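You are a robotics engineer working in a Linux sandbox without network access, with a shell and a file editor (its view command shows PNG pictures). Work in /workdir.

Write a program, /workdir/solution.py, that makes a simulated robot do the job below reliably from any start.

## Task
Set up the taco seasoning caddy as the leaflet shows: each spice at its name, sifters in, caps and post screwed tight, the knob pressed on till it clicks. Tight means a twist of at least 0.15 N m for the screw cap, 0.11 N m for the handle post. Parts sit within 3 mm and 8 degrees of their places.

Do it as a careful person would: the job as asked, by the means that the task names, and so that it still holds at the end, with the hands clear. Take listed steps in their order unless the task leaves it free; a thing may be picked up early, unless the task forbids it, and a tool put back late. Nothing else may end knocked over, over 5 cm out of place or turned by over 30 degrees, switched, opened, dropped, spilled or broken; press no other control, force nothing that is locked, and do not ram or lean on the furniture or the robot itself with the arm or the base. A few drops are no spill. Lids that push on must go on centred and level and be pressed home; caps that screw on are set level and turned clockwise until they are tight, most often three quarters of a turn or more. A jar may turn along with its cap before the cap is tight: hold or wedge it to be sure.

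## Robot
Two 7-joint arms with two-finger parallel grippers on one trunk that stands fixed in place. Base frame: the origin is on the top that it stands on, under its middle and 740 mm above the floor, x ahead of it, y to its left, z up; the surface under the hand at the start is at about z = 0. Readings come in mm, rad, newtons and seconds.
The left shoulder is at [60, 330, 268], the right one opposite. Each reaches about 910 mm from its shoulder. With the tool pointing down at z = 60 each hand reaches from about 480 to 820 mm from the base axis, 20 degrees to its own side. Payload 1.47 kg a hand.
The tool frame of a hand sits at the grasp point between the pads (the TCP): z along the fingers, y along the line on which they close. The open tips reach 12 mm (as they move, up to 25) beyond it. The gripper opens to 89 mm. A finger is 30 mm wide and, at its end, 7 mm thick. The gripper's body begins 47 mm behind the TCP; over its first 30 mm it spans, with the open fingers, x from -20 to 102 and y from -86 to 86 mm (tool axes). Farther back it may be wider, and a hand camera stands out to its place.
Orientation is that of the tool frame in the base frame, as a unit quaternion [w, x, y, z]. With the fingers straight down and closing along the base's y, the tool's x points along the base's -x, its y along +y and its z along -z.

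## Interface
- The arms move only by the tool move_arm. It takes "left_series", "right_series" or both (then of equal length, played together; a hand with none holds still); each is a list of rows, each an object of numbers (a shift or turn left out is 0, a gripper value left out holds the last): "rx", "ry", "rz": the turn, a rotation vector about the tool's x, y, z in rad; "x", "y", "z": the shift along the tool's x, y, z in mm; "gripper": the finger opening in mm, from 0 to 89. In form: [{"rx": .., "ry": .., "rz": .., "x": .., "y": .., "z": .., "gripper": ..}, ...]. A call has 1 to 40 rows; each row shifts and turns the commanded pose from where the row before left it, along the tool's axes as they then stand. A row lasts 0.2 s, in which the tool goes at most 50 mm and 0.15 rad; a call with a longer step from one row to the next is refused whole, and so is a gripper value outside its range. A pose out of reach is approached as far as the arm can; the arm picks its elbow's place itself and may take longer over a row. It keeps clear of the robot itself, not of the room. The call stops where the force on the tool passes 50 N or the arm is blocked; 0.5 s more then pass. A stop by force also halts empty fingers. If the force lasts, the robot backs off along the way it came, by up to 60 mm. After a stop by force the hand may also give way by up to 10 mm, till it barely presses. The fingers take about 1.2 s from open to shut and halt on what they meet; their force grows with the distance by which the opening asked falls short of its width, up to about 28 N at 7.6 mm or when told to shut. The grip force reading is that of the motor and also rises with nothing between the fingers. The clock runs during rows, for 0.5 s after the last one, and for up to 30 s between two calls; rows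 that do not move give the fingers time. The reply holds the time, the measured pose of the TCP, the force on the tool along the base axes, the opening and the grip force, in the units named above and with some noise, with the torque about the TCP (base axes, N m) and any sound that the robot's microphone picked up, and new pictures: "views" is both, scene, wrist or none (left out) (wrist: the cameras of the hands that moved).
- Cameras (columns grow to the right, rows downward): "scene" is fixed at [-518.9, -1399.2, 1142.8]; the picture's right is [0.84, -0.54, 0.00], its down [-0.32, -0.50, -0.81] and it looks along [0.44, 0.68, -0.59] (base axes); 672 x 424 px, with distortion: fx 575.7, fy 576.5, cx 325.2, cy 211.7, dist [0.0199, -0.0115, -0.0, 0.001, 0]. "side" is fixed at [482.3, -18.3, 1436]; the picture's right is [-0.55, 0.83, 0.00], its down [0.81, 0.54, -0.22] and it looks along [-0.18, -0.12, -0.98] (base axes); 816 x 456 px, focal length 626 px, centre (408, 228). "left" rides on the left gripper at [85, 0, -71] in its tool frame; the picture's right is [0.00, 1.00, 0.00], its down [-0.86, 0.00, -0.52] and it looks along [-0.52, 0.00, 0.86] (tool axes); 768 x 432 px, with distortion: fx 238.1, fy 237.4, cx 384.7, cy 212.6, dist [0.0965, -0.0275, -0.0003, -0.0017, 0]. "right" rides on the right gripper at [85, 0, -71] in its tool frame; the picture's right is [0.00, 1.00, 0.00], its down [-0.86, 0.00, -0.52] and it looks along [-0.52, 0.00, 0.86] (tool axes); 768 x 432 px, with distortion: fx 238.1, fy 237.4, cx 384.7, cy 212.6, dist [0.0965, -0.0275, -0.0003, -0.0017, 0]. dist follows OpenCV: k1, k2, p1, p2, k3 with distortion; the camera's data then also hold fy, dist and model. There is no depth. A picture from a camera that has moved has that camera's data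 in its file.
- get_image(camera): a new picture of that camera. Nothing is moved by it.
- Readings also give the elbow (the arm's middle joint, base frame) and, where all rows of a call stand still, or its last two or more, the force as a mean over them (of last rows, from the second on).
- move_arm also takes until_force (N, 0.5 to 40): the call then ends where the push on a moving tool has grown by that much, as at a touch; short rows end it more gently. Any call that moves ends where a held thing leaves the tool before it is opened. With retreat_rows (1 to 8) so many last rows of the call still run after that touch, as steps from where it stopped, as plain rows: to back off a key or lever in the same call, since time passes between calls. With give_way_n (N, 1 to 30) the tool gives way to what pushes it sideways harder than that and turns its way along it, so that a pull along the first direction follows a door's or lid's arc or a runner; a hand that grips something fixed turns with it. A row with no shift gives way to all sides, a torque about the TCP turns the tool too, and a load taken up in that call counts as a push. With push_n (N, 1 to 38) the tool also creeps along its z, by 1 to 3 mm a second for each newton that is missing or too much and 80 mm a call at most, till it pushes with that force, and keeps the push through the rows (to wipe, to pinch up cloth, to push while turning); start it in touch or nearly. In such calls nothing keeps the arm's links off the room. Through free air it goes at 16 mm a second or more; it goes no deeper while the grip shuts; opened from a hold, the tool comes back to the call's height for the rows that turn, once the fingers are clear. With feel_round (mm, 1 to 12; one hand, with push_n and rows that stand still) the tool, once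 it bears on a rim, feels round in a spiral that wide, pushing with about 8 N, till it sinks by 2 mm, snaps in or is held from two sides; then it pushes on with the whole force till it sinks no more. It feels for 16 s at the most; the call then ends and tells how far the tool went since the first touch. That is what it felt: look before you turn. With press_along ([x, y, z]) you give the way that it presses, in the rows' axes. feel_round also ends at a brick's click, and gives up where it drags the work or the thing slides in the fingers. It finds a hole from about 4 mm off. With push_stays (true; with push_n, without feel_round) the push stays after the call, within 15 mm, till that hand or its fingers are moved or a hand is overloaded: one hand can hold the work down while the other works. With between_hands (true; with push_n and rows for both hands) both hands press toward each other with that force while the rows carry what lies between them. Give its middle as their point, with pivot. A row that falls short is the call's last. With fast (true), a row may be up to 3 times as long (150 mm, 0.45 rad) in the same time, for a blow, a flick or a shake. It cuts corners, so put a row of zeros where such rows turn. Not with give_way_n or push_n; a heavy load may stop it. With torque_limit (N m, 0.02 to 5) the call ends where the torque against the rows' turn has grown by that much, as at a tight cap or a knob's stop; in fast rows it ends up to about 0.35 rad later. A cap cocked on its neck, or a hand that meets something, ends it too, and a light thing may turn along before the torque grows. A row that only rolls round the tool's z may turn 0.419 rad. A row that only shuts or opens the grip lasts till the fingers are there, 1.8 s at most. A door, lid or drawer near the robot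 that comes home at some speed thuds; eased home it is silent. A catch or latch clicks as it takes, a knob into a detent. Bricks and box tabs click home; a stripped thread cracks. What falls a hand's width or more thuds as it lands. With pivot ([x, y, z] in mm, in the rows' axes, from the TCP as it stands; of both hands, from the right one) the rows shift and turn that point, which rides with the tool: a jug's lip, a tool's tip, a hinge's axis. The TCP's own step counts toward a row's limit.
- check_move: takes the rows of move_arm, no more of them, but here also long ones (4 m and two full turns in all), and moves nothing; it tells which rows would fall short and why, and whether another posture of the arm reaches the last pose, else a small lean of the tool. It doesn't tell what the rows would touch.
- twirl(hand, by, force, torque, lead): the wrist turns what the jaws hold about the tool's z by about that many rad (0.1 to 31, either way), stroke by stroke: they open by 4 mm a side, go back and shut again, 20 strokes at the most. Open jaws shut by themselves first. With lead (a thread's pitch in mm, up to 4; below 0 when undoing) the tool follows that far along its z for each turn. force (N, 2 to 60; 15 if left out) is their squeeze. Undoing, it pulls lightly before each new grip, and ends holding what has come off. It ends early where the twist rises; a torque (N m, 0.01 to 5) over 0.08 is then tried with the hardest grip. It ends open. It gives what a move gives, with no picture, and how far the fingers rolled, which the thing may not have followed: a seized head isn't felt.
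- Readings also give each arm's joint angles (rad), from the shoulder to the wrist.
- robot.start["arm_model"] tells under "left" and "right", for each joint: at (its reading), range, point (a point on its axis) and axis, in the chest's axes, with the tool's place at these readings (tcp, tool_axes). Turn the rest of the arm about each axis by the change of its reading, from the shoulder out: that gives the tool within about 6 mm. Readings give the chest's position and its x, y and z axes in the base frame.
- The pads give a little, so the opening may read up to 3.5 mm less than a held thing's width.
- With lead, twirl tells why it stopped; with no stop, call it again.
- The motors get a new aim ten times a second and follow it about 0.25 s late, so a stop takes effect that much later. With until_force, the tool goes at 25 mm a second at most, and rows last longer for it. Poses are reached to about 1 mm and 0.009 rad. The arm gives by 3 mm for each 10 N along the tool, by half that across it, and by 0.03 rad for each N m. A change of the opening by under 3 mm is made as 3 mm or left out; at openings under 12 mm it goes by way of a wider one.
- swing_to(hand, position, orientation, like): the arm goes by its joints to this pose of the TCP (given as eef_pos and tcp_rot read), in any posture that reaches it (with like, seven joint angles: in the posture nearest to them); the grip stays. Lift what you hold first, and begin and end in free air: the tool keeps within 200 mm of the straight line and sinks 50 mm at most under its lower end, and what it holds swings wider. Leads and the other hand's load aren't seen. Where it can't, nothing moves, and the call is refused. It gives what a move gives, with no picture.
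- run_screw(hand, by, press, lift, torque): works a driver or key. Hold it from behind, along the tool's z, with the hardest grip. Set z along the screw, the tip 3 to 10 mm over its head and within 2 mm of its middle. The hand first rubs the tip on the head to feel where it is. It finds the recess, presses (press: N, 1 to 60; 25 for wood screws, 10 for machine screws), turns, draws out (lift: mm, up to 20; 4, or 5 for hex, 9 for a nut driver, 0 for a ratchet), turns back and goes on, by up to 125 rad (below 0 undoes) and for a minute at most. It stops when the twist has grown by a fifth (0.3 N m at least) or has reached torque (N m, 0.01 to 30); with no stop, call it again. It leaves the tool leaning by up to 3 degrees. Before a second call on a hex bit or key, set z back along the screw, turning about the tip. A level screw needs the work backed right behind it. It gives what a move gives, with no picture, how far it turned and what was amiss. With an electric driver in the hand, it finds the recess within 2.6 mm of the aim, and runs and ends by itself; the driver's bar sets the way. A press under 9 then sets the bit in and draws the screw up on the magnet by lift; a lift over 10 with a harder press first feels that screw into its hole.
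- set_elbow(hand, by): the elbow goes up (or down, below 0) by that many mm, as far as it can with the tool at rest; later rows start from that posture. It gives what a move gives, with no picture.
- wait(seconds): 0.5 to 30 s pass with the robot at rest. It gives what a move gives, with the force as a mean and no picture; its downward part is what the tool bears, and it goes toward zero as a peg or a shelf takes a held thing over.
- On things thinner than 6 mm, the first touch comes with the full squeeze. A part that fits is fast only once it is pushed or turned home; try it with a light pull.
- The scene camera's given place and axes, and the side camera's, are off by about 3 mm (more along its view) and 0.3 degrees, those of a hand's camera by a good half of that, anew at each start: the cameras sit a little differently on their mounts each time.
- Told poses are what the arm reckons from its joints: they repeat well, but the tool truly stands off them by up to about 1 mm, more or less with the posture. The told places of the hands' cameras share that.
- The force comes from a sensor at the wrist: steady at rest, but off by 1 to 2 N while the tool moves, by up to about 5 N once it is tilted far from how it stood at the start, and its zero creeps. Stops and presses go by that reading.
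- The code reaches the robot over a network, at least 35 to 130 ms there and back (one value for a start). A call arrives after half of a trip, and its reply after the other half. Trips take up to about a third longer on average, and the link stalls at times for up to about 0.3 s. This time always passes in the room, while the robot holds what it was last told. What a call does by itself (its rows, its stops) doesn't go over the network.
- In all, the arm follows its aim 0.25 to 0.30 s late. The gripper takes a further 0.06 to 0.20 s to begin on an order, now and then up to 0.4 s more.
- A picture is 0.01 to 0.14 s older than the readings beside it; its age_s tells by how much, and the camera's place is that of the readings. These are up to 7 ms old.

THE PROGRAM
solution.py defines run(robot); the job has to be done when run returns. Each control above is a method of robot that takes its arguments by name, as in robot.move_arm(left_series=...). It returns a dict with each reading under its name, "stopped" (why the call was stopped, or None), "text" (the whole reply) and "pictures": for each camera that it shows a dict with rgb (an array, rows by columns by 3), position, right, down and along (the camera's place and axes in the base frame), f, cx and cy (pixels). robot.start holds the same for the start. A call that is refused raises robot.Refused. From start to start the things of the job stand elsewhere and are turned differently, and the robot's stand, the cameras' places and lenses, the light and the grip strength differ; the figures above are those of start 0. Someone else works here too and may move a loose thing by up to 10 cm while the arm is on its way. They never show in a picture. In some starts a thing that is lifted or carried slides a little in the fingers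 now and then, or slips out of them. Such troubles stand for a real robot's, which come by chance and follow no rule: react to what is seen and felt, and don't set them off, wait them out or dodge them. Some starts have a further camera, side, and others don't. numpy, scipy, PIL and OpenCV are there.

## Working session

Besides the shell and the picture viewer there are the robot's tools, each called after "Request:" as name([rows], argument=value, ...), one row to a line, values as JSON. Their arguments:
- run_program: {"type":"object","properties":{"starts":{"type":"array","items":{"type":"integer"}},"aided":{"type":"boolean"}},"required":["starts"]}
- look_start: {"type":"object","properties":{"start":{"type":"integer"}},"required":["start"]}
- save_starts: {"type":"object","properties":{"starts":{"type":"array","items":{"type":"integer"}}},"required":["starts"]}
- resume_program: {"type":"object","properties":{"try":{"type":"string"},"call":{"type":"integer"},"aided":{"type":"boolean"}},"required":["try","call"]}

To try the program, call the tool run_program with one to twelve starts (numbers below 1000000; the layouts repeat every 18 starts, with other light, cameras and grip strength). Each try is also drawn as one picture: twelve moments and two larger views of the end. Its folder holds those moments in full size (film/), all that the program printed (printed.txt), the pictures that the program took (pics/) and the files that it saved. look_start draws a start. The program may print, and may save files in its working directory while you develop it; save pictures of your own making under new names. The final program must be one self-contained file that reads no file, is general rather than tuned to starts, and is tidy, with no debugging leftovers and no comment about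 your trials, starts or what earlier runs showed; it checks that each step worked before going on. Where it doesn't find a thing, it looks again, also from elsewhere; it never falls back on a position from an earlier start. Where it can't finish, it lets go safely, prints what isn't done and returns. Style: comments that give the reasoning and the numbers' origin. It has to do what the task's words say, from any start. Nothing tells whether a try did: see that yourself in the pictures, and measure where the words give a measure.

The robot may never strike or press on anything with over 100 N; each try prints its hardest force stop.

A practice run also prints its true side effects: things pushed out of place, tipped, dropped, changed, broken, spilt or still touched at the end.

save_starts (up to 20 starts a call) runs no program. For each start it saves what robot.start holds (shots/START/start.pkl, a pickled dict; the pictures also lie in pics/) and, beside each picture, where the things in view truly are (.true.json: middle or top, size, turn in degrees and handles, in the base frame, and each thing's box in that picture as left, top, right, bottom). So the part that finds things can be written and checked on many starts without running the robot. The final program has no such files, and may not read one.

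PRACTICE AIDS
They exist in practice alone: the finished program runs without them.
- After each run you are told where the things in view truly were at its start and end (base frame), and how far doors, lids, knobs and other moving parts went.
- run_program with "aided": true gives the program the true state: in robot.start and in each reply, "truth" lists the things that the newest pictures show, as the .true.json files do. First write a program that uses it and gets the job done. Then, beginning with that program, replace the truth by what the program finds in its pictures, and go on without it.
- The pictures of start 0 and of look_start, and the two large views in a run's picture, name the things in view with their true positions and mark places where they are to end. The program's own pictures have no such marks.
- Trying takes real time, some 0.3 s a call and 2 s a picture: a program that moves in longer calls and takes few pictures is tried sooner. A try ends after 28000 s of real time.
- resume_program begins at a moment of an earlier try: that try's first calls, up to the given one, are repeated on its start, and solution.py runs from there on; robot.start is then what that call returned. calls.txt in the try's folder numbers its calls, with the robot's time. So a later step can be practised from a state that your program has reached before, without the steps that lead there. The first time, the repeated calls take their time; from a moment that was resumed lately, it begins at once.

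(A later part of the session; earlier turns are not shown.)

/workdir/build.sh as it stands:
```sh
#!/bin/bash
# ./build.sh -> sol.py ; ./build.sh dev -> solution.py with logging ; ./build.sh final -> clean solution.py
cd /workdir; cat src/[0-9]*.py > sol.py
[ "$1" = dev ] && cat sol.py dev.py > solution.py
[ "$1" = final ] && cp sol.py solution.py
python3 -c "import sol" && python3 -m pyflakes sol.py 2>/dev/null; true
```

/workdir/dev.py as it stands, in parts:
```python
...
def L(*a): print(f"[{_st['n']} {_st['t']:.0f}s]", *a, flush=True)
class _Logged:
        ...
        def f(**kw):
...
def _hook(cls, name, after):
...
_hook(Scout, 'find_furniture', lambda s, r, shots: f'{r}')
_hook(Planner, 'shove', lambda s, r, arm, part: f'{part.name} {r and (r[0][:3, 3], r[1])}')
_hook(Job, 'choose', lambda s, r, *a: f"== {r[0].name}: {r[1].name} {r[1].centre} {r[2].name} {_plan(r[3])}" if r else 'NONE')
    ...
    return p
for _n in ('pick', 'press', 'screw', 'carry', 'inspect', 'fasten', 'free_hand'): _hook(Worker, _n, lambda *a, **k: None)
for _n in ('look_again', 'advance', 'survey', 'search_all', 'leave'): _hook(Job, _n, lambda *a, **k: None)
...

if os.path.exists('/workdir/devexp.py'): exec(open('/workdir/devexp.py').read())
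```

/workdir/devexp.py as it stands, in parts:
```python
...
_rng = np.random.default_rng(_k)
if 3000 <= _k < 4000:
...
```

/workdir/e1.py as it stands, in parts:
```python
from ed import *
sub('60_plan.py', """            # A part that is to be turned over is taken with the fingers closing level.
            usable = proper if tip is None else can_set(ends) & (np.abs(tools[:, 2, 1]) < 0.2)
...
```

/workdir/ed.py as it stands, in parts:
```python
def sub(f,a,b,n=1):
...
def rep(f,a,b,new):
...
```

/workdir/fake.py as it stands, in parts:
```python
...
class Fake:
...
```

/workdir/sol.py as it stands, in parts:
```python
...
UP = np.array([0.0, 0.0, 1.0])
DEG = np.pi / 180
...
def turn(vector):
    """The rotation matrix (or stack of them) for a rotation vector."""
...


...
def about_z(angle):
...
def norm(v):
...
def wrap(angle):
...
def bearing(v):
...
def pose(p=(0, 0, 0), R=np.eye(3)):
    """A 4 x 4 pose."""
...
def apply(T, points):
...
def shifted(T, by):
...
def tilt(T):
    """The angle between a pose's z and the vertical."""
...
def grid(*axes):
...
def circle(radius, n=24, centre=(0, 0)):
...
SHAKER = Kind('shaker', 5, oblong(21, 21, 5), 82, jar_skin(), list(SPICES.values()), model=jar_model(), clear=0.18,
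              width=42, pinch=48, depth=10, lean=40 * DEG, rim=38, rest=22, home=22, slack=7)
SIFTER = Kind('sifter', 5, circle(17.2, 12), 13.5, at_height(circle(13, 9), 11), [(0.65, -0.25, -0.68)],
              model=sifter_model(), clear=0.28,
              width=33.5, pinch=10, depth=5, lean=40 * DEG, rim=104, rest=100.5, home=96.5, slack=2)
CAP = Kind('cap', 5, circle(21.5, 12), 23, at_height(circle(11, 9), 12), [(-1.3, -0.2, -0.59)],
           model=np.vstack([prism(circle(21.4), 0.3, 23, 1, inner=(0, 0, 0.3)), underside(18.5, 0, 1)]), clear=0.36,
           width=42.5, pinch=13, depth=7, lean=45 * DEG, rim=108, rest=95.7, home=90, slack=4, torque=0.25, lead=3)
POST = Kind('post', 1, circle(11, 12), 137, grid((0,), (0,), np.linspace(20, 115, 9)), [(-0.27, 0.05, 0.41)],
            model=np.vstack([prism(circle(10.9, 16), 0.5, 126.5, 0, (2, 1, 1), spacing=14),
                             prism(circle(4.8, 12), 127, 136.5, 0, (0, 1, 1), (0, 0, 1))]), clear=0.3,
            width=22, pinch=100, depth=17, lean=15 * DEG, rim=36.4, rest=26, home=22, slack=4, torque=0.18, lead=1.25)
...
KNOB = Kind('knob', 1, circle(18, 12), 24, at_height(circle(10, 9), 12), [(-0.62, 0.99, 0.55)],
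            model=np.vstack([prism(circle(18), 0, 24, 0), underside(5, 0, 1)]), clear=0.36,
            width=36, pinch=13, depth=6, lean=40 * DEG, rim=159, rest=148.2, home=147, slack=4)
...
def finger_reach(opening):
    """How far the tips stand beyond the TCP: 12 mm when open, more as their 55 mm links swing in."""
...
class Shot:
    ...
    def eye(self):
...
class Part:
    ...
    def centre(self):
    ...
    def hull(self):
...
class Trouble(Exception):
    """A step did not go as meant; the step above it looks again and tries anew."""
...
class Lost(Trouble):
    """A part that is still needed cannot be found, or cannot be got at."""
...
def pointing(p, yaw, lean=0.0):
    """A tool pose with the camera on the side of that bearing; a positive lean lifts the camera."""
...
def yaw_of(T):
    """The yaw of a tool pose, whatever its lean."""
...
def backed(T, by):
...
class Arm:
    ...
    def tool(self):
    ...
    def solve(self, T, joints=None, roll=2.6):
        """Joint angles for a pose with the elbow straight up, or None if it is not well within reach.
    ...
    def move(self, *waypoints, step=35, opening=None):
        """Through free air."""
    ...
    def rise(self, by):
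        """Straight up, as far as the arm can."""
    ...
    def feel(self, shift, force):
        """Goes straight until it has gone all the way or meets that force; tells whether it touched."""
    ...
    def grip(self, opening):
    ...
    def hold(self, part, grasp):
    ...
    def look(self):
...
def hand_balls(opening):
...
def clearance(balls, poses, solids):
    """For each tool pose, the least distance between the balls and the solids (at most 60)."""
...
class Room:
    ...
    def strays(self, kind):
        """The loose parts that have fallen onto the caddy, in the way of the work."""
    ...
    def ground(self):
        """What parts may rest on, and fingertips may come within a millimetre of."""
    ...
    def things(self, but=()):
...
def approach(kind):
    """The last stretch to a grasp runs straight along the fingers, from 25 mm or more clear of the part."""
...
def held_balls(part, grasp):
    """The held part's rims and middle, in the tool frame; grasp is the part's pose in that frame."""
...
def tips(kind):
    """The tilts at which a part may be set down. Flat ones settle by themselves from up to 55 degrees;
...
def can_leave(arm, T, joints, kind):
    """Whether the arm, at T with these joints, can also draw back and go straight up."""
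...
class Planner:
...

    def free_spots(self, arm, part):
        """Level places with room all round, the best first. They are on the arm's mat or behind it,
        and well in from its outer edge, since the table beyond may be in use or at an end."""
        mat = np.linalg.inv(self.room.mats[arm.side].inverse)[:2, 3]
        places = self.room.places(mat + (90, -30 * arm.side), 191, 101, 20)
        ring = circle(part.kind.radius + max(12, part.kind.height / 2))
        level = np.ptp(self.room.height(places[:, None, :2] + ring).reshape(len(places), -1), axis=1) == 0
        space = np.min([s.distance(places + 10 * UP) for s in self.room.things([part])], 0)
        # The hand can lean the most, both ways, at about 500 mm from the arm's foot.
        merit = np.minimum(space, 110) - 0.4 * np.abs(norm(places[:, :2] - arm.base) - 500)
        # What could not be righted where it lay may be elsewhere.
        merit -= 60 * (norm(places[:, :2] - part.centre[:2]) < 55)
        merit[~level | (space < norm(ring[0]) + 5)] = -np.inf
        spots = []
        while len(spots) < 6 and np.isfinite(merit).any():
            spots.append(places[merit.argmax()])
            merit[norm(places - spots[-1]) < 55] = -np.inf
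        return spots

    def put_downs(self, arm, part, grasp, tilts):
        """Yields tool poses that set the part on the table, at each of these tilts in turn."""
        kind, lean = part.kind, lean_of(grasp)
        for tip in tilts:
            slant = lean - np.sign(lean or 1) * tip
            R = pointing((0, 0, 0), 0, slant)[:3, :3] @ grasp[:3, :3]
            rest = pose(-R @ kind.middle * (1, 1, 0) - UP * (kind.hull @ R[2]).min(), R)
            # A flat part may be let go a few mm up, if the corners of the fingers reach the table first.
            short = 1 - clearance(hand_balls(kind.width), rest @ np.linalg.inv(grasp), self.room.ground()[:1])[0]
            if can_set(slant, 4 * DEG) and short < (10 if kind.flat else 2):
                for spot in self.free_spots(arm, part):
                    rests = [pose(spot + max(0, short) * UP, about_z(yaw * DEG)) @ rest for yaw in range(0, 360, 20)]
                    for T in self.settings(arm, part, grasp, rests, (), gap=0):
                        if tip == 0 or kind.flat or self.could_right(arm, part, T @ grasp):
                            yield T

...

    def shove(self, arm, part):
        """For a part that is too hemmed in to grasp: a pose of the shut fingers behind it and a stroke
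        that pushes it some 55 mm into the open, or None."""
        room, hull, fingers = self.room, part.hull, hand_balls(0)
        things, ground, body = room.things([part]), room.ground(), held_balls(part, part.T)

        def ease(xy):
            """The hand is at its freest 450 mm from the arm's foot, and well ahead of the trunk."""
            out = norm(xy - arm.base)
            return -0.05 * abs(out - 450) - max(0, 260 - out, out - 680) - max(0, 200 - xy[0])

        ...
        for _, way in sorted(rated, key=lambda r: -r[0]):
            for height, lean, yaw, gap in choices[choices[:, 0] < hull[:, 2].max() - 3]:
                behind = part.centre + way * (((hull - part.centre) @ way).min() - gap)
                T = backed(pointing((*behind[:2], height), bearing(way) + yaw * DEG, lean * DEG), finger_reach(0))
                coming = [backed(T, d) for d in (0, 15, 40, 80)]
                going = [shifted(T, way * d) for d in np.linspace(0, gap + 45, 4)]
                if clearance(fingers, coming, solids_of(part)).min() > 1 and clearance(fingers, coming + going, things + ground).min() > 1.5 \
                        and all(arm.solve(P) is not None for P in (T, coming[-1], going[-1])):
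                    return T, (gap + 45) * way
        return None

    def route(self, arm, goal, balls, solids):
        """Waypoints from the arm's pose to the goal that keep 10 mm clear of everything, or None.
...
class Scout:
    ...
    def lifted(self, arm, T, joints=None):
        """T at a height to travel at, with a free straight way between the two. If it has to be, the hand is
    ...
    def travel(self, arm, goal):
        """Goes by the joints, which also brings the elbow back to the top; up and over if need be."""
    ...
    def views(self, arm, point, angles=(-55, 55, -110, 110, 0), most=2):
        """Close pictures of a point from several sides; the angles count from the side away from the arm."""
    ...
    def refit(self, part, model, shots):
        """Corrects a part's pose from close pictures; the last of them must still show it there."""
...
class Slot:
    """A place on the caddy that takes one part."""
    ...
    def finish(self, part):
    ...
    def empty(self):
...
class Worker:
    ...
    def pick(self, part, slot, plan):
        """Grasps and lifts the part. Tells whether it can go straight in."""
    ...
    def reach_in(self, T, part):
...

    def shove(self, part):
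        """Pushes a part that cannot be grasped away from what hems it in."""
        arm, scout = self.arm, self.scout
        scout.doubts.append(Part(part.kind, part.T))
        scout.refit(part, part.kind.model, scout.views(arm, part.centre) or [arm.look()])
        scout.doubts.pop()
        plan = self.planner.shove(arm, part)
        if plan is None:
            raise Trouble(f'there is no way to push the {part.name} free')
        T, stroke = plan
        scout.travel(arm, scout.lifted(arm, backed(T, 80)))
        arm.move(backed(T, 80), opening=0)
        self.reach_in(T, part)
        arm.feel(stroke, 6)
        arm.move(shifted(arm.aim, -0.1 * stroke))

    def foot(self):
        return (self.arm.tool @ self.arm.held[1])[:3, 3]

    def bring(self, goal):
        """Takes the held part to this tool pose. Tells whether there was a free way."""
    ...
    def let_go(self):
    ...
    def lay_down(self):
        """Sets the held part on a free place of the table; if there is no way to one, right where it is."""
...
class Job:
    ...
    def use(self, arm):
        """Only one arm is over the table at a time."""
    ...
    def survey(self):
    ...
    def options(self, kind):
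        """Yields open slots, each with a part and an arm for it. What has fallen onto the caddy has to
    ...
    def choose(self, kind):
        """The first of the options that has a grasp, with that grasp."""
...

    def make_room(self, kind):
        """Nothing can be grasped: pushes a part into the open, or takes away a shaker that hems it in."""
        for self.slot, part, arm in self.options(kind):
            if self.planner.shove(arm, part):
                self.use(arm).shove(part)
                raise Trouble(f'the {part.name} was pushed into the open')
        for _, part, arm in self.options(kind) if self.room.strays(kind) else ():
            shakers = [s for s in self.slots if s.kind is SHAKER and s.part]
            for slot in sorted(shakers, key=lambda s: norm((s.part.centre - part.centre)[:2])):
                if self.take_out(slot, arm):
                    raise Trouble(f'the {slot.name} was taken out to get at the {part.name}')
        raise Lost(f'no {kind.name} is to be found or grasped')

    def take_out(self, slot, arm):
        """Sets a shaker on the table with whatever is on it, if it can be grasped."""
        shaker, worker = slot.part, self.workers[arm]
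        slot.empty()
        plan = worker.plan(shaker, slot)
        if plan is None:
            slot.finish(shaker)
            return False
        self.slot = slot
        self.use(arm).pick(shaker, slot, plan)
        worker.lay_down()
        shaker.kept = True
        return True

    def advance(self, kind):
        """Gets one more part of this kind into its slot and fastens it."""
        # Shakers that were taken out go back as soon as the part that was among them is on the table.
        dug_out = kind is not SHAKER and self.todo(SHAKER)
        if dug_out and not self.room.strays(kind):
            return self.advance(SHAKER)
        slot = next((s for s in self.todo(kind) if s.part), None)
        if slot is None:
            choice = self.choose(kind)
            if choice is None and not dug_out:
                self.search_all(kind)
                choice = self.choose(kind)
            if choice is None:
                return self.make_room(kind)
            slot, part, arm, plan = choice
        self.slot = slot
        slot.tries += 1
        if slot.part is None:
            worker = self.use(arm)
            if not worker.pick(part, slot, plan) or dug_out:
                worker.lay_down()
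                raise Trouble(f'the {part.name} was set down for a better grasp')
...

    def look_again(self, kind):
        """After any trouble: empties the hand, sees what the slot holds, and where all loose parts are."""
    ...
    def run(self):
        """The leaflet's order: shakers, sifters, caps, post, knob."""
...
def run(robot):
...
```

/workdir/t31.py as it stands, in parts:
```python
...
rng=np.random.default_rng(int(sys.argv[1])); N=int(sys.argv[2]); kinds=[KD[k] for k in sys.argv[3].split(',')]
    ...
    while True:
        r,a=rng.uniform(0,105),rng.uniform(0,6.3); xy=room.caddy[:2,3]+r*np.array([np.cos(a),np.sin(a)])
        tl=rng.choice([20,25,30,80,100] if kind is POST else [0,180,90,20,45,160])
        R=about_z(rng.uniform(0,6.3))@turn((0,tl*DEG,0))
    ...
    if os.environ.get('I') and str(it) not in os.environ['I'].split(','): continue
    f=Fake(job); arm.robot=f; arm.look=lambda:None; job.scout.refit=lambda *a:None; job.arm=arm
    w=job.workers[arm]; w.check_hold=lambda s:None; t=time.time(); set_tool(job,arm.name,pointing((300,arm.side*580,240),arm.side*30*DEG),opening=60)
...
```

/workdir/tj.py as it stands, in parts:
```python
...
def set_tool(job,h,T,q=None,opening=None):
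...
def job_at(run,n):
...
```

```bash
cd /workdir && cat > t54.py <<'E'
from tj import *
for n in (385,419,488,972):
    job,p=job_at('runs/022_start3008',n); arm=job.left if p['hand']=='left' else job.right; room=job.room
    part=next(q for q in room.parts if q.name==p['held'][0] and q not in room.mounted); grasp=p['held'][1]; arm.held=part,grasp
    print(n,part.name,'tool',arm.tool[:3,3].round(),'yaw',round(yaw_of(arm.tool)/DEG),'slant',round(180-tilt(arm.tool)/DEG),'j',np.round(arm.joints,2))
    print([(q.name,q.centre.round().tolist(),q in room.mounted) for q in room.parts if norm(q.centre[:2]-room.caddy[:2,3])<120])
    print('spots',np.round(job.planner.free_spots(arm,part)))
    goals=[shifted(T,20*UP) for T in itertools.islice(job.planner.put_downs(arm,part,grasp,tips(part.kind)),14)]
    balls=np.vstack([hand_balls(part.kind.width),held_balls(part,grasp)])
    for g in goals: print('  ',g[:3,3].round(),round(yaw_of(g)/DEG),round(arm.solve(g)[6],2), job.planner.route(arm,g,balls,room.things([part])+room.ground()) is not None)
    print('first',arm.solve(arm.tool, arm.joints * (1, 1, 0, 1, 1, 1, 1), roll=3.0))
E
python3 t54.py
```

```text
385 OREGANO tool [324.  62. 109.] yaw 107 slant 0 j [ 0.93  0.17  0.04  2.2  -0.01  0.77 -0.89]
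[('PAPRIKA', [398.0, -39.0, 63.0], True), ('GARLIC', [399.0, 38.0, 63.0], True), ('CUMIN', [325.0, -63.0, 63.0], True), ('sifter of PAPRIKA', [398.0, -39.0, 103.0], True), ('OREGANO', [324.0, 63.0, 63.0], False), ('sifter', [320.0, 7.0, 29.0], False)]
spots [[ 290. -314.    7.]]
first [ 0.97779194  0.17218549  0.          2.19798036 -0.00007272  0.77137825 -0.89353291]
419 OREGANO tool [322.  71. 109.] yaw 109 slant 0 j [ 0.94  0.19  0.06  2.18 -0.01  0.78 -0.89]
[('PAPRIKA', [398.0, -39.0, 63.0], True), ('GARLIC', [398.0, 38.0, 63.0], True), ('CUMIN', [324.0, -63.0, 63.0], True), ('sifter of PAPRIKA', [398.0, -39.0, 103.0], True), ('OREGANO', [324.0, 63.0, 64.0], False), ('OREGANO', [324.0, 63.0, 63.0], False), ('sifter', [320.0, 7.0, 29.0], False)]
spots [[ 290. -314.    7.]]
first [ 0.99207251  0.18909609  0.          2.17596393  0.00265777  0.77439785 -0.90399408]
488 CUMIN tool [325. -64. 108.] yaw -17 slant 0 j [ 0.83 -0.12 -0.04  2.55 -0.    0.71  1.09]
[('PAPRIKA', [398.0, -39.0, 63.0], True), ('GARLIC', [398.0, 38.0, 63.0], True), ('CUMIN', [325.0, -63.0, 63.0], False), ('sifter of PAPRIKA', [398.0, -39.0, 103.0], True), ('OREGANO', [324.0, 63.0, 64.0], False), ('OREGANO', [324.0, 63.0, 64.0], False), ('sifter', [321.0, 8.0, 29.0], False)]
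spots []
first [ 0.78765297 -0.11654405 -0.          2.54982558  0.00236292  0.70934315  1.08336947]
972 GARLIC tool [398.  38. 109.] yaw 36 slant 0 j [ 0.78  0.25  0.06  2.09 -0.02  0.8   0.22]
[('PAPRIKA', [398.0, -39.0, 63.0], True), ('GARLIC', [398.0, 39.0, 63.0], False), ('CUMIN', [325.0, -63.0, 65.0], False), ('sifter of PAPRIKA', [398.0, -39.0, 103.0], True), ('OREGANO', [324.0, 63.0, 64.0], False), ('OREGANO', [324.0, 63.0, 64.0], False), ('CUMIN', [324.0, -63.0, 64.0], False), ('CUMIN', [324.0, -63.0, 65.0], False), ('CUMIN', [324.0, -63.0, 65.0], False), ('CUMIN', [326.0, -63.0, 64.0], False), ('CUMIN', [326.0, -64.0, 64.0], False), ('CUMIN', [324.0, -63.0, 63.0], True), ('sifter', [320.0, 7.0, 29.0], False)]
spots []
first [ 0.8294919   0.25308552  0.          2.08835432 -0.00247581  0.80109623  0.20773242]
```

```bash
cd /workdir && python3 t49.py runs/022_start3003 '(355,173,45)' 1150 1227 60
```

```text
(no output)
```

View /workdir/tmp/v.png

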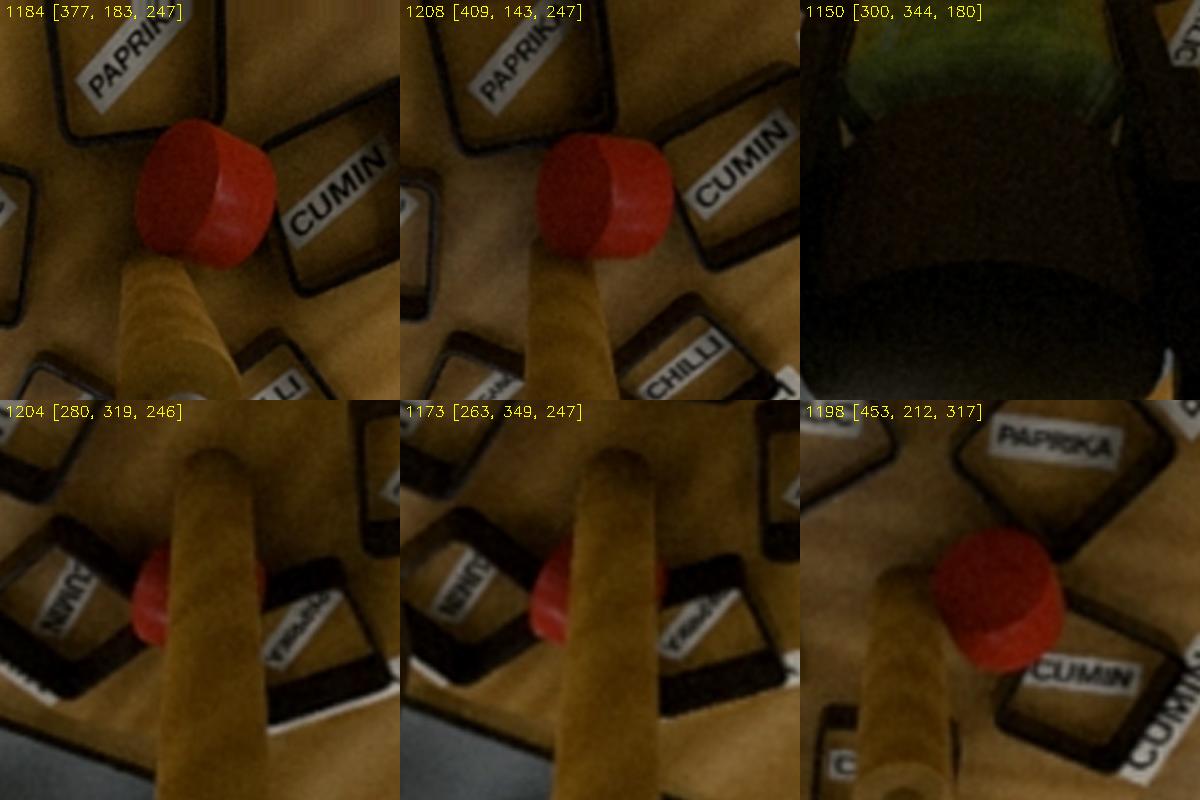

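```bash
cd /workdir && cp -r src tmp/src_ctx10 && cat ed.py && cat > /tmp/e.py <<'E'
from ed import *
sub('60_plan.py','''    def free_spots(self, arm, part):
        """Level places with room all round, the best first.''','''    def free_spots(self, arm, part, tip):
        """Level places with room for the part at that tilt, the best first.''')
sub('60_plan.py','''the best first. They are on the arm's mat or behind it,
        and well in from its outer edge, since the table beyond may be in use or at an end."""''','''the best first. They are on the arm's mat or
        behind it, and well in from its outer edge, since the table beyond may be in use or at an end."""''')
sub('60_plan.py','circle(part.kind.radius + max(12, part.kind.height / 2))','circle(part.kind.radius + max(12, np.sin(tip) * part.kind.height / 2))')
sub('60_plan.py','self.free_spots(arm, part):','self.free_spots(arm, part, tip):')
sub('60_plan.py','''    def shove(self, arm, part):
        """For a part that is too hemmed in to grasp: a pose of the shut fingers behind it and a stroke
        that pushes it some 55 mm into the open, or None."""''','''    def rescue(self, arm, part):
        """For a part that no proper grasp fits: (tool pose, opening, stroke) to get it into the open, or None."""
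        return part.kind.flat and self.snatch(arm, part) or self.shove(arm, part)

    def snatch(self, arm, part):
        """Pinches a flat part just past its middle, at whatever angle to its axis there is room for."""
        kind, rated = part.kind, []
        solids = self.room.things([part]) + self.room.ground()
        choices = grid(np.arange(-45, 46, 15) * DEG, (0, 8, -8), (9, 5, 2))
        for yaw in np.arange(0, 360, 10) * DEG:
            across = about_z(yaw)[:, 1]
            width = np.ptp(part.hull @ across)
            tools = np.array([pointing(part.centre, yaw, lean) @ pose((-shift, 0, depth - finger_reach(width))) for lean, shift, depth in choices])
            # It may turn flat to the pads as they shut, so they need room down to its thickness.
            least = np.min([clearance(hand_balls(width + 7), backed(tools, d), solids) for d in (0, 12, 30, approach(kind))]
                           + [clearance(hand_balls(kind.height), tools, solids)], 0)
            # Pads that meet its faces or its side squarely hold it best.
            askew = abs(np.sin(2 * np.arccos(np.clip(across @ part.T[:3, 2], -1, 1))))
            costs = np.abs(choices) @ (2, 0.3, -0.7) + 3 * askew - np.minimum(least, 4)
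            rated += [(cost, T, width + 7) for cost, T in zip(costs[least > 1], tools[least > 1])]
        for _, T, opening in sorted(rated, key=lambda r: r[0]):
            joints = arm.solve(T, roll=2.3)
            if joints is not None and can_leave(arm, T, joints, kind):
                return T, opening, None
        return None

    def shove(self, arm, part):
        """Pushes a part some 55 mm with the shut fingers."""''')
sub('60_plan.py','return T, (gap + 45) * way','return T, 0, (gap + 45) * way')
rep('80_work.py','    def shove(self, part):','    def foot(self):','''    def rescue(self, part):
        """Gets a part that cannot be properly grasped into the open, by a push or a rough pinch."""
        arm, scout, kind = self.arm, self.scout, part.kind
        scout.doubts.append(Part(kind, part.T))
        scout.refit(part, kind.model, scout.views(arm, part.centre) or [arm.look()])
        scout.doubts.pop()
        plan = self.planner.rescue(arm, part)
        if plan is None:
            raise Trouble(f'there is no way to get the {part.name} free')
        T, opening, stroke = plan
        scout.travel(arm, scout.lifted(arm, backed(T, 80)))
        arm.move(backed(T, 80), opening=opening)
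        self.reach_in(T, part)
        if stroke is not None:
            arm.feel(stroke, 6)
            return arm.move(shifted(arm.aim, -0.1 * stroke))
        arm.grip(0)
        if arm.opening < 6:
            raise Trouble(f'the fingers missed the {part.name}')
        # How it has turned between the pads is not known; it is carried as if upright and set down by feel.
        arm.hold(part, np.linalg.inv(arm.tool) @ pose(part.centre - kind.middle, about_z(yaw_of(T))))
        arm.rise(35)
        self.lay_down()

''')
rep('90_job.py','    def make_room(self, kind):','    def advance(self, kind):','''    def make_room(self, kind):
        """Nothing can be grasped: gets a part into the open, or takes away a shaker that hems it in."""
        for self.slot, part, arm in self.options(kind):
            if self.planner.rescue(arm, part):
                self.use(arm).rescue(part)
                raise Trouble(f'the {part.name} was moved into the open')
        for part in self.room.strays(kind):
            shakers = [s for s in self.slots if s.kind is SHAKER and s.part]
            for slot in sorted(shakers, key=lambda s: norm((s.part.centre - part.centre)[:2])):
                if self.take_out(slot):
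                    raise Trouble(f'the {slot.name} was taken out to get at the {part.name}')
        raise Lost(f'no {kind.name} is to be found or grasped')

    def take_out(self, slot):
        """Sets a shaker on the table with whatever is on it, if a hand can grasp it and has a place for it."""
        shaker = slot.part
        slot.empty()
        for arm, worker in self.workers.items():
            plan = worker.plan(shaker, slot)
            if plan and next(self.planner.put_downs(arm, shaker, np.linalg.inv(plan[0]) @ shaker.T, [0]), None) is not None:
                self.slot = slot
                self.use(arm).pick(shaker, slot, plan)
                worker.lay_down()
                shaker.kept = shaker not in self.room.strays(SHAKER)
                return True
        slot.finish(shaker)
        return False

''')
E
PYTHONPATH=. python3 /tmp/e.py && ./build.sh && grep -n "def rescue" -A3 sol.py && sed -n '/def rescue(self, part)/,/def bring/p' src/80_work.py | tail -12
```

```text
def sub(f,a,b,n=1):
    s=open('src/'+f).read(); assert s.count(a)>=1,(f,a); open('src/'+f,'w').write(s.replace(a,b,n))
def rep(f,a,b,new):
    s=open('src/'+f).read(); i=s.index(a); j=s.index(b,i+1) if b else len(s); open('src/'+f,'w').write(s[:i]+new+s[j:])
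1162:    def rescue(self, arm, part):
1163-        """For a part that no proper grasp fits: (tool pose, opening, stroke) to get it into the open, or None."""
1164-        return part.kind.flat and self.snatch(arm, part) or self.shove(arm, part)
1165-
--
1590:    def rescue(self, part):
1591-        """Gets a part that cannot be properly grasped into the open, by a push or a rough pinch."""
1592-        arm, scout, kind = self.arm, self.scout, part.kind
1593-        scout.doubts.append(Part(kind, part.T))
        arm.grip(0)
        if arm.opening < 6:
            raise Trouble(f'the fingers missed the {part.name}')
        # How it has turned between the pads is not known; it is carried as if upright and set down by feel.
        arm.hold(part, np.linalg.inv(arm.tool) @ pose(part.centre - kind.middle, about_z(yaw_of(T))))
        arm.rise(35)
        self.lay_down()

    def foot(self):
        return (self.arm.tool @ self.arm.held[1])[:3, 3]

    def bring(self, goal):
```

```bash
cd /workdir && python3 - <<'E'
s=open('t31.py').read()
i=s.index("    f=Fake(job); arm.robot=f")
s=s[:i]+'''    f=Fake(job); job.scout.refit=lambda *a:None; job.arm=arm; f.part=part; t=time.time()
    for a_ in job.arms:
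        a_.robot=f; a_.look=lambda:None; w=job.workers[a_]; w.check_hold=lambda s:None
        set_tool(job,a_.name,pointing((300,a_.side*580,240),a_.side*30*DEG),opening=60)
        def feel(shift,force,arm=a_): arm.move(shifted(arm.aim,(-20*UP if arm.held else shift))); return False
        a_.feel=feel
        def pick(p,*a,op=w.pick): f.part=p; return op(p,*a)
        w.pick=pick
        def resc(p,op=w.rescue,arm=a_):
            f.part=p; out.append('shove' if job.planner.rescue(arm,p)[2] is not None else 'snatch'); op(p); out.append(str(p.centre.round()))
        w.rescue=resc
    out=[]; ok=False
    for step in range(7):
        try:
            c=job.choose(kind)
            if c:
                w=job.use(c[2])
                st=w.pick(part,slot,c[3]); out.append(f'{c[2].name} grasp slant {180-tilt(w.arm.tool)/DEG:.0f} st {st}'); w.lay_down(); ok=True; break
            job.make_room(kind)
        except Trouble as e:
            out.append(str(e)[4:26]+(f' {job.arm.name[0]}{f.part.centre[:2].round()}' if 'taken out' in str(e) else ''))
            if 'taken out' not in str(e): ok='moved' in str(e); break
    print('OK ' if ok else 'BAD',run[-1],kind.name,f'r{r:.0f} a{a/DEG:.0f} tilt {tl} up {up}',f'{time.time()-t:.0f}s',' | '.join(out),{k:round(float(v),1) for k,v in f.worst.items()},flush=True)
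'''
s=s.replace("r,a=rng.uniform(0,105)","r,a=rng.uniform(0,float(os.environ.get('R',105)))").replace("[0,180,90,20,45,160]","[0,180,90,20,45,160,60,120]")
open('t31.py','w').write(s)
E
(R=45 timeout 550 python3 t31.py 3 18 sifter,cap,knob > tmp/a.txt 2>&1 &  timeout 550 python3 t31.py 4 20 sifter,cap,post,knob > tmp/b.txt 2>&1; wait); cat tmp/a.txt tmp/b.txt | cut -c1-260
```

```text
OK  7 sifter r23 a155 tilt 20 up 0 35s j2 was taken out to ge l[518. 384.] | j1 was taken out to ge l[498. 304.] | j3 was taken out to ge l[338. 244.] | right grasp slant 24 st True {'clear': 3.3}
OK  0 cap r17 a33 tilt 160 up 0 23s j0 was taken out to ge l[408.  -6.] | j4 was taken out to ge l[568. 134.] | snatch | [ 527. -515.   16.] | cap was moved into the {'clear': 1.0}
BAD 8 knob r26 a63 tilt 120 up 0 48s j0 was taken out to ge l[551. 231.] | j1 was taken out to ge l[391.  91.] | j4 was taken out to ge l[411. 231.] | j2 was taken out to ge l[531. 151.] | j3 was taken out to ge l[271.  91.] | nob is to be found or  {'clear': 
OK  5 sifter r14 a134 tilt 20 up 0 13s j1 was taken out to ge l[568. 235.] | right grasp slant 11 st True {'clear': 2.8}
OK  5 cap r30 a222 tilt 90 up 6 12s j3 was taken out to ge l[568. 235.] | right grasp slant 10 st False {'clear': 1.2}
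BAD 5 knob r28 a291 tilt 90 up 0 41s j4 was taken out to ge l[548. 235.] | j3 was taken out to ge l[408.  95.] | j0 was taken out to ge l[408. 235.] | j2 was taken out to ge l[528. 155.] | j1 was taken out to ge l[268.  95.] | nob is to be found or  {'clear': 
OK  0 sifter r33 a214 tilt 90 up 8 23s j2 was taken out to ge l[408.  -6.] | snatch | [ 607. -535.    7.] | sifter was moved into  {'clear': 2.3}
OK  8 cap r22 a153 tilt 45 up 2 15s j2 was taken out to ge l[571. 231.] | right grasp slant 10 st True {'clear': 1.5}
OK  5 knob r32 a144 tilt 90 up 8 21s j1 was taken out to ge l[548. 235.] | j2 was taken out to ge l[408.  95.] | right grasp slant 20 st False {'clear': 1.6}
OK  3 sifter r29 a21 tilt 60 up 10 23s j0 was taken out to ge l[575. 322.] | snatch | [ 589. -336.   10.] | sifter was moved into  {'clear': 1.0}
OK  0 cap r17 a183 tilt 45 up 0 22s j2 was taken out to ge l[408.  -6.] | j3 was taken out to ge l[568. 134.] | right grasp slant 5 st True {'clear': 3.5}
BAD 3 knob r27 a13 tilt 45 up 0 62s j0 was taken out to ge l[555. 342.] | j4 was taken out to ge l[435. 282.] | j1 was taken out to ge l[555. 262.] | j3 was taken out to ge l[635. 302.] | j2 was taken out to ge l[335. 202.] | nob is to be found or  {'clear': 1
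OK  0 sifter r22 a95 tilt 160 up 0 21s j1 was taken out to ge l[408.  -6.] | j0 was taken out to ge l[568. 134.] | j2 was taken out to ge l[268.  -6.] | right grasp slant 20 st False {'clear': 1.1}
OK  3 cap r18 a255 tilt 20 up 0 26s j3 was taken out to ge l[575. 322.] | j4 was taken out to ge l[415. 202.] | right grasp slant 30 st True {'clear': 1.5}
OK  8 knob r29 a298 tilt 0 up 16 37s j4 was taken out to ge l[551. 231.] | j3 was taken out to ge l[391.  91.] | right grasp slant 15 st True {'clear': 3.4}
BAD 7 sifter r21 a65 tilt 160 up 0 35s j0 was taken out to ge l[518. 384.] | j1 was taken out to ge l[478. 304.] | j4 was taken out to ge l[338. 244.] | j2 was taken out to ge l[378. 324.] | j3 was taken out to ge l[318. 384.] | ifter is to be found o {'clear'
OK  0 cap r3 a104 tilt 120 up 2 17s j1 was taken out to ge l[408.  -6.] | j0 was taken out to ge l[568. 134.] | right grasp slant 26 st False {'clear': 1.0}
OK  0 knob r29 a76 tilt 0 up 16 39s j1 was taken out to ge l[528. 134.] | j0 was taken out to ge l[408.  -6.] | right grasp slant 15 st True {'clear': 2.3}
OK  5 sifter r103 a133 tilt 20 up 0 4s right grasp slant 8 st True {'clear': 1.0}
OK  8 cap r8 a284 tilt 180 up 14 14s j3 was taken out to ge l[571. 231.] | right grasp slant 5 st False {'clear': 2.4}
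OK  5 post r102 a301 tilt 20 up 0 2s left grasp slant 20 st True {'clear': 9.9}
OK  0 knob r88 a141 tilt 160 up 0 4s right grasp slant 20 st False {'clear': 2.2}
OK  7 sifter r66 a284 tilt 60 up 0 19s j3 was taken out to ge l[518. 384.] | right grasp slant 42 st True {'clear': 1.0}
OK  0 cap r14 a14 tilt 20 up 2 27s j0 was taken out to ge l[408.  -6.] | j4 was taken out to ge l[568. 134.] | right grasp slant 32 st True {'clear': 1.9}
OK  7 post r84 a134 tilt 25 up 6 3s left grasp slant 25 st True {'clear': 9.9}
OK  3 knob r97 a285 tilt 45 up 0 6s right grasp slant 45 st True {'clear': 1.7}
OK  3 sifter r15 a184 tilt 0 up 14 17s j2 was taken out to ge l[575. 322.] | right grasp slant 0 st True {'clear': 5.0}
OK  8 cap r0 a344 tilt 60 up 14 16s j4 was taken out to ge l[571. 231.] | right grasp slant 17 st False {'clear': 1.0}
OK  5 post r11 a181 tilt 30 up 0 2s left grasp slant 25 st True {'clear': 8.3}
OK  5 knob r101 a143 tilt 60 up 0 5s right grasp slant 27 st False {'clear': 1.0}
OK  0 sifter r10 a323 tilt 180 up 10 12s j4 was taken out to ge l[408.  -6.] | left grasp slant 10 st False {'clear': 1.6}
OK  7 cap r11 a360 tilt 0 up 12 32s j4 was taken out to ge l[518. 384.] | j0 was taken out to ge l[478. 304.] | right grasp slant 5 st True {'clear': 5.5}
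OK  0 post r100 a55 tilt 30 up 0 2s left grasp slant 30 st True {'clear': 8.5}
OK  7 knob r93 a359 tilt 0 up 0 2s right grasp slant 5 st True {'clear': 2.1}
OK  7 sifter r101 a13 tilt 90 up 0 2s right grasp slant 15 st False {'clear': 3.7}
OK  5 cap r1 a59 tilt 90 up 4 18s j0 was taken out to ge l[568. 235.] | j1 was taken out to ge l[408.  95.] | right grasp slant 52 st True {'clear': 1.0, 'lost': 1.0}
OK  0 post r32 a230 tilt 20 up 8 3s left grasp slant 15 st True {'clear': 8.6}
OK  0 knob r102 a81 tilt 0 up 0 3s right grasp slant 20 st True {'clear': 2.2}
```

```bash
cd /workdir && cat > t55.py <<'E'
# Monte Carlo, quick: flat parts in the bare caddy's middle; is there a grasp or a rescue?
from fake import *
rng=np.random.default_rng(int(sys.argv[1])); N=int(sys.argv[2]); kinds=[KD[k] for k in sys.argv[3].split(',')]
cnt={}
for it in range(N):
    run=rng.choice(['016_start0','016_start3','016_start8','016_start5','016_start7'])
    job,p=job_at('runs/'+run,50); room=job.room; kind=kinds[it%len(kinds)]
    room.parts=[q for q in room.parts if q not in room.mounted and q.kind is not POST]; room.mounted={}
    a=Slot(room,POST,'p',np.eye(4)); slot=Slot(room,kind,'k',np.eye(4),a)
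    if kind is KNOB: a.finish(Part(POST,np.eye(4)))
    part=next(q for q in room.parts if q.kind is kind)
    while True:
        r,a=rng.uniform(0,float(os.environ.get('R',45))),rng.uniform(0,6.3); xy=room.caddy[:2,3]+r*np.array([np.cos(a),np.sin(a)])
        tl=rng.choice([0,180,90,20,45,160,60,120]); az=rng.uniform(0,6.3)
        R=about_z(az)@turn((0,tl*DEG,0))
        part.T=pose((*xy,22)-R@kind.middle*(1,1,0)-UP*(kind.hull@R[2]).min(),R)
        for up in range(0,9,2):
            pts=held_balls(part,shifted(part.T,up*UP)); pts=np.vstack([pts,np.c_[apply(shifted(part.T,up*UP),np.outer([kind.height/2],UP)),np.full(1,min(kind.radius,kind.height/2))]])
            if clearance(pts,np.eye(4),room.things([part]))[0]>-0.5: break
        else: continue
        part.T=shifted(part.T,up*UP); break
    if os.environ.get('I') and str(it) not in os.environ['I'].split(','): continue
    arm=job.right; set_tool(job,'right',pointing((300,-580,240),-30*DEG),opening=60); t=time.time()
    res='snatch' if job.planner.snatch(arm,part) else 'grasp' if job.workers[arm].plan(part,slot) else 'shove' if job.planner.shove(arm,part) else 'BAD'
    cnt[res]=cnt.get(res,0)+1
    if res=='BAD' or os.environ.get('V'): print(res,it,run[-1],kind.name,f'r{r:.0f} a{(a-bearing(room.caddy[:,0]))/DEG%72:.0f} tilt {tl} axis-radial {wrap(az-a)/DEG:.0f} up {up} z {part.centre[2]:.0f}',f'{time.time()-t:.1f}s',flush=True)
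print(cnt)
E
(timeout 550 python3 t55.py 1 50 knob > tmp/a.txt 2>&1 &  timeout 550 python3 t55.py 2 60 sifter,cap > tmp/b.txt 2>&1; wait); cat tmp/a.txt tmp/b.txt | cut -c1-200
```

```text
BAD 9 3 knob r33 a37 tilt 45 axis-radial -113 up 0 z 43 5.2s
BAD 19 5 knob r33 a39 tilt 160 axis-radial 167 up 0 z 39 3.3s
BAD 41 3 knob r30 a45 tilt 45 axis-radial 88 up 0 z 43 7.2s
BAD 43 7 knob r32 a38 tilt 45 axis-radial 107 up 0 z 43 4.5s
{'snatch': 41, 'grasp': 5, 'BAD': 4}
BAD 17 3 cap r21 a44 tilt 180 axis-radial 107 up 0 z 34 3.1s
BAD 46 3 sifter r23 a28 tilt 180 axis-radial 130 up 0 z 29 2.8s
{'snatch': 54, 'grasp': 4, 'BAD': 2}
```

```bash
cd /workdir && python3 - <<'E'
from ed import *
sub('60_plan.py',"choices = grid(np.arange(-45, 46, 15) * DEG, (0, 8, -8), (9, 5, 2))","choices = grid(np.arange(-40, 41, 10) * DEG, (0, 6, -6, 11, -11), (9, 5, 2, -1))")
sub('60_plan.py',"costs = np.abs(choices) @ (2, 0.3, -0.7) + 3 * askew","costs = np.abs(choices) @ (2, 0.3, 0) - 0.7 * choices[:, 2] + 3 * askew")
E
./build.sh; (I=9,19,41,43 V=1 timeout 550 python3 t55.py 1 50 knob > tmp/a.txt 2>&1 &  I=17,46 V=1 timeout 550 python3 t55.py 2 60 sifter,cap > tmp/b.txt 2>&1; wait); cat tmp/a.txt tmp/b.txt | cut -c1-200
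cat > t56.py <<'E'
from tj import *
job,p=job_at('runs/022_start3003',1224); room=job.room
part=next(q for q in room.parts if q.kind is KNOB); t=time.time()
for arm in job.arms:
    r=job.planner.snatch(arm,part); print(arm.name,part.centre,r and (r[0][:3,3].round(1),r[0][:3,2].round(2),r[0][:3,1].round(2),part.T[:3,2].round(2),r[1]),time.time()-t)
E
python3 t56.py
```

```text
BAD 9 3 knob r33 a37 tilt 45 axis-radial -113 up 0 z 43 8.8s
BAD 19 5 knob r33 a39 tilt 160 axis-radial 167 up 0 z 39 7.6s
snatch 41 3 knob r30 a45 tilt 45 axis-radial 88 up 0 z 43 6.6s
snatch 43 7 knob r32 a38 tilt 45 axis-radial 107 up 0 z 43 6.3s
{'BAD': 2, 'snatch': 2}
snatch 17 3 cap r21 a44 tilt 180 axis-radial 107 up 0 z 34 6.2s
snatch 46 3 sifter r23 a28 tilt 180 axis-radial 130 up 0 z 29 6.5s
{'snatch': 2}
left [354.64714327 172.6120677   44.98711202] (array([355.6, 169.9,  70.4]), array([-0.12,  0.32, -0.94]), array([-0.94, -0.34,  0.  ]), array([0.72, 0.41, 0.56]), np.float64(46.94720747960827)) 4.359860897064209
right [354.64714327 172.6120677   44.98711202] (array([355.6, 169.9,  70.4]), array([-0.12,  0.32, -0.94]), array([-0.94, -0.34,  0.  ]), array([0.72, 0.41, 0.56]), np.float64(46.94720747960827)) 8.673360586166382
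```

```bash
cd /workdir && python3 - <<'E'
s=open('dev.py').read()
s=s.replace("""_hook(Planner, 'shove', lambda s, r, arm, part: f'{part.name} {r and (r[0][:3, 3], r[1])}')""","""_hook(Planner, 'rescue', lambda s, r, arm, part: f'{arm.name} {part.name} {part.centre} axis {part.T[:3, 2] * 10} {r and (r[0][:3, 3], r[0][:3, 2] * 10, r[0][:3, 1] * 10, round(float(r[1])), r[2])}')""")
s=s.replace("for _n in ('pick', 'press',","for _n in ('rescue', 'pick', 'press',")
open('dev.py','w').write(s)
open('devexp.py','a').write('''
# starts 4000-4999: flat parts dropped into the bare caddy's middle and fished out with the rough pinch
if 4000 <= _k < 5000:
    def _run(self):
        self.survey(); room = self.room
        kinds = [KNOB] * 8 if _k % 2 else [SIFTER, CAP] * 5
        if _k % 2: self.advance(POST)
        dead = set()
        for i, kind in enumerate(kinds):
            if kind in dead: continue
            try:
                c = self.choose(kind)
                if c is None: L('EXP no choice'); dead.add(kind); continue
                slot, part, arm, plan = c; w = self.use(arm); self.slot = None
                w.pick(part, slot, plan); grasp = arm.held[1]
                balls = np.vstack([hand_balls(kind.width + 9), held_balls(part, grasp)])
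                for _ in range(3000):
                    r, a = (_rng.uniform(30, 38) if _k % 2 else _rng.uniform(5, 30)), _rng.uniform(0, 6.3)
                    T = pointing((0, 0, 0), _rng.uniform(0, 6.3), _rng.uniform(-50, 50) * DEG) @ pose(R=turn((_rng.uniform(-40, 40) * DEG, 0, 0)))
                    T = shifted(T, np.r_[room.caddy[:2, 3] + r * np.array([np.cos(a), np.sin(a)]), _rng.uniform(52, 70)] - apply(T @ grasp, kind.middle))
                    if 25 * DEG < tilt(T @ grasp) < 155 * DEG and clearance(balls, [T, backed(T, 25), backed(T, 55)], room.things([part]) + room.ground()).min() > 2 \\
                            and arm.solve(T, roll=2.2) is not None and arm.solve(backed(T, 55), roll=2.2) is not None and w.bring(backed(T, 55)):
                        arm.move(T, step=12); break
                w.let_go(); L('EXP dropped', kind.name, part.centre, tilt(part.T) / DEG)
            except Trouble as t: L('EXP trouble', t)
            for n in range(4):
                try:
                    self.slot = None; self.look_again(kind)
                    st = room.strays(kind)
                    L('EXP state', kind.name, [(p.centre, round(tilt(p.T) / DEG)) for p in st])
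                    if not st: break
                    if self.planner.rescue(self.right, st[0]): self.use(self.right).rescue(st[0]); L('EXP rescued')
                    else:
                        c = self.choose(kind)
                        if not c: L('EXP stuck'); dead.add(kind); break
                        w = self.use(c[2]); w.pick(c[1], c[0], c[3]); w.lay_down(); L('EXP grasped')
                except Trouble as t: L('EXP trouble', t)
    Job.run = _run
''')
E
./build.sh dev
```

```text
(no output)
```

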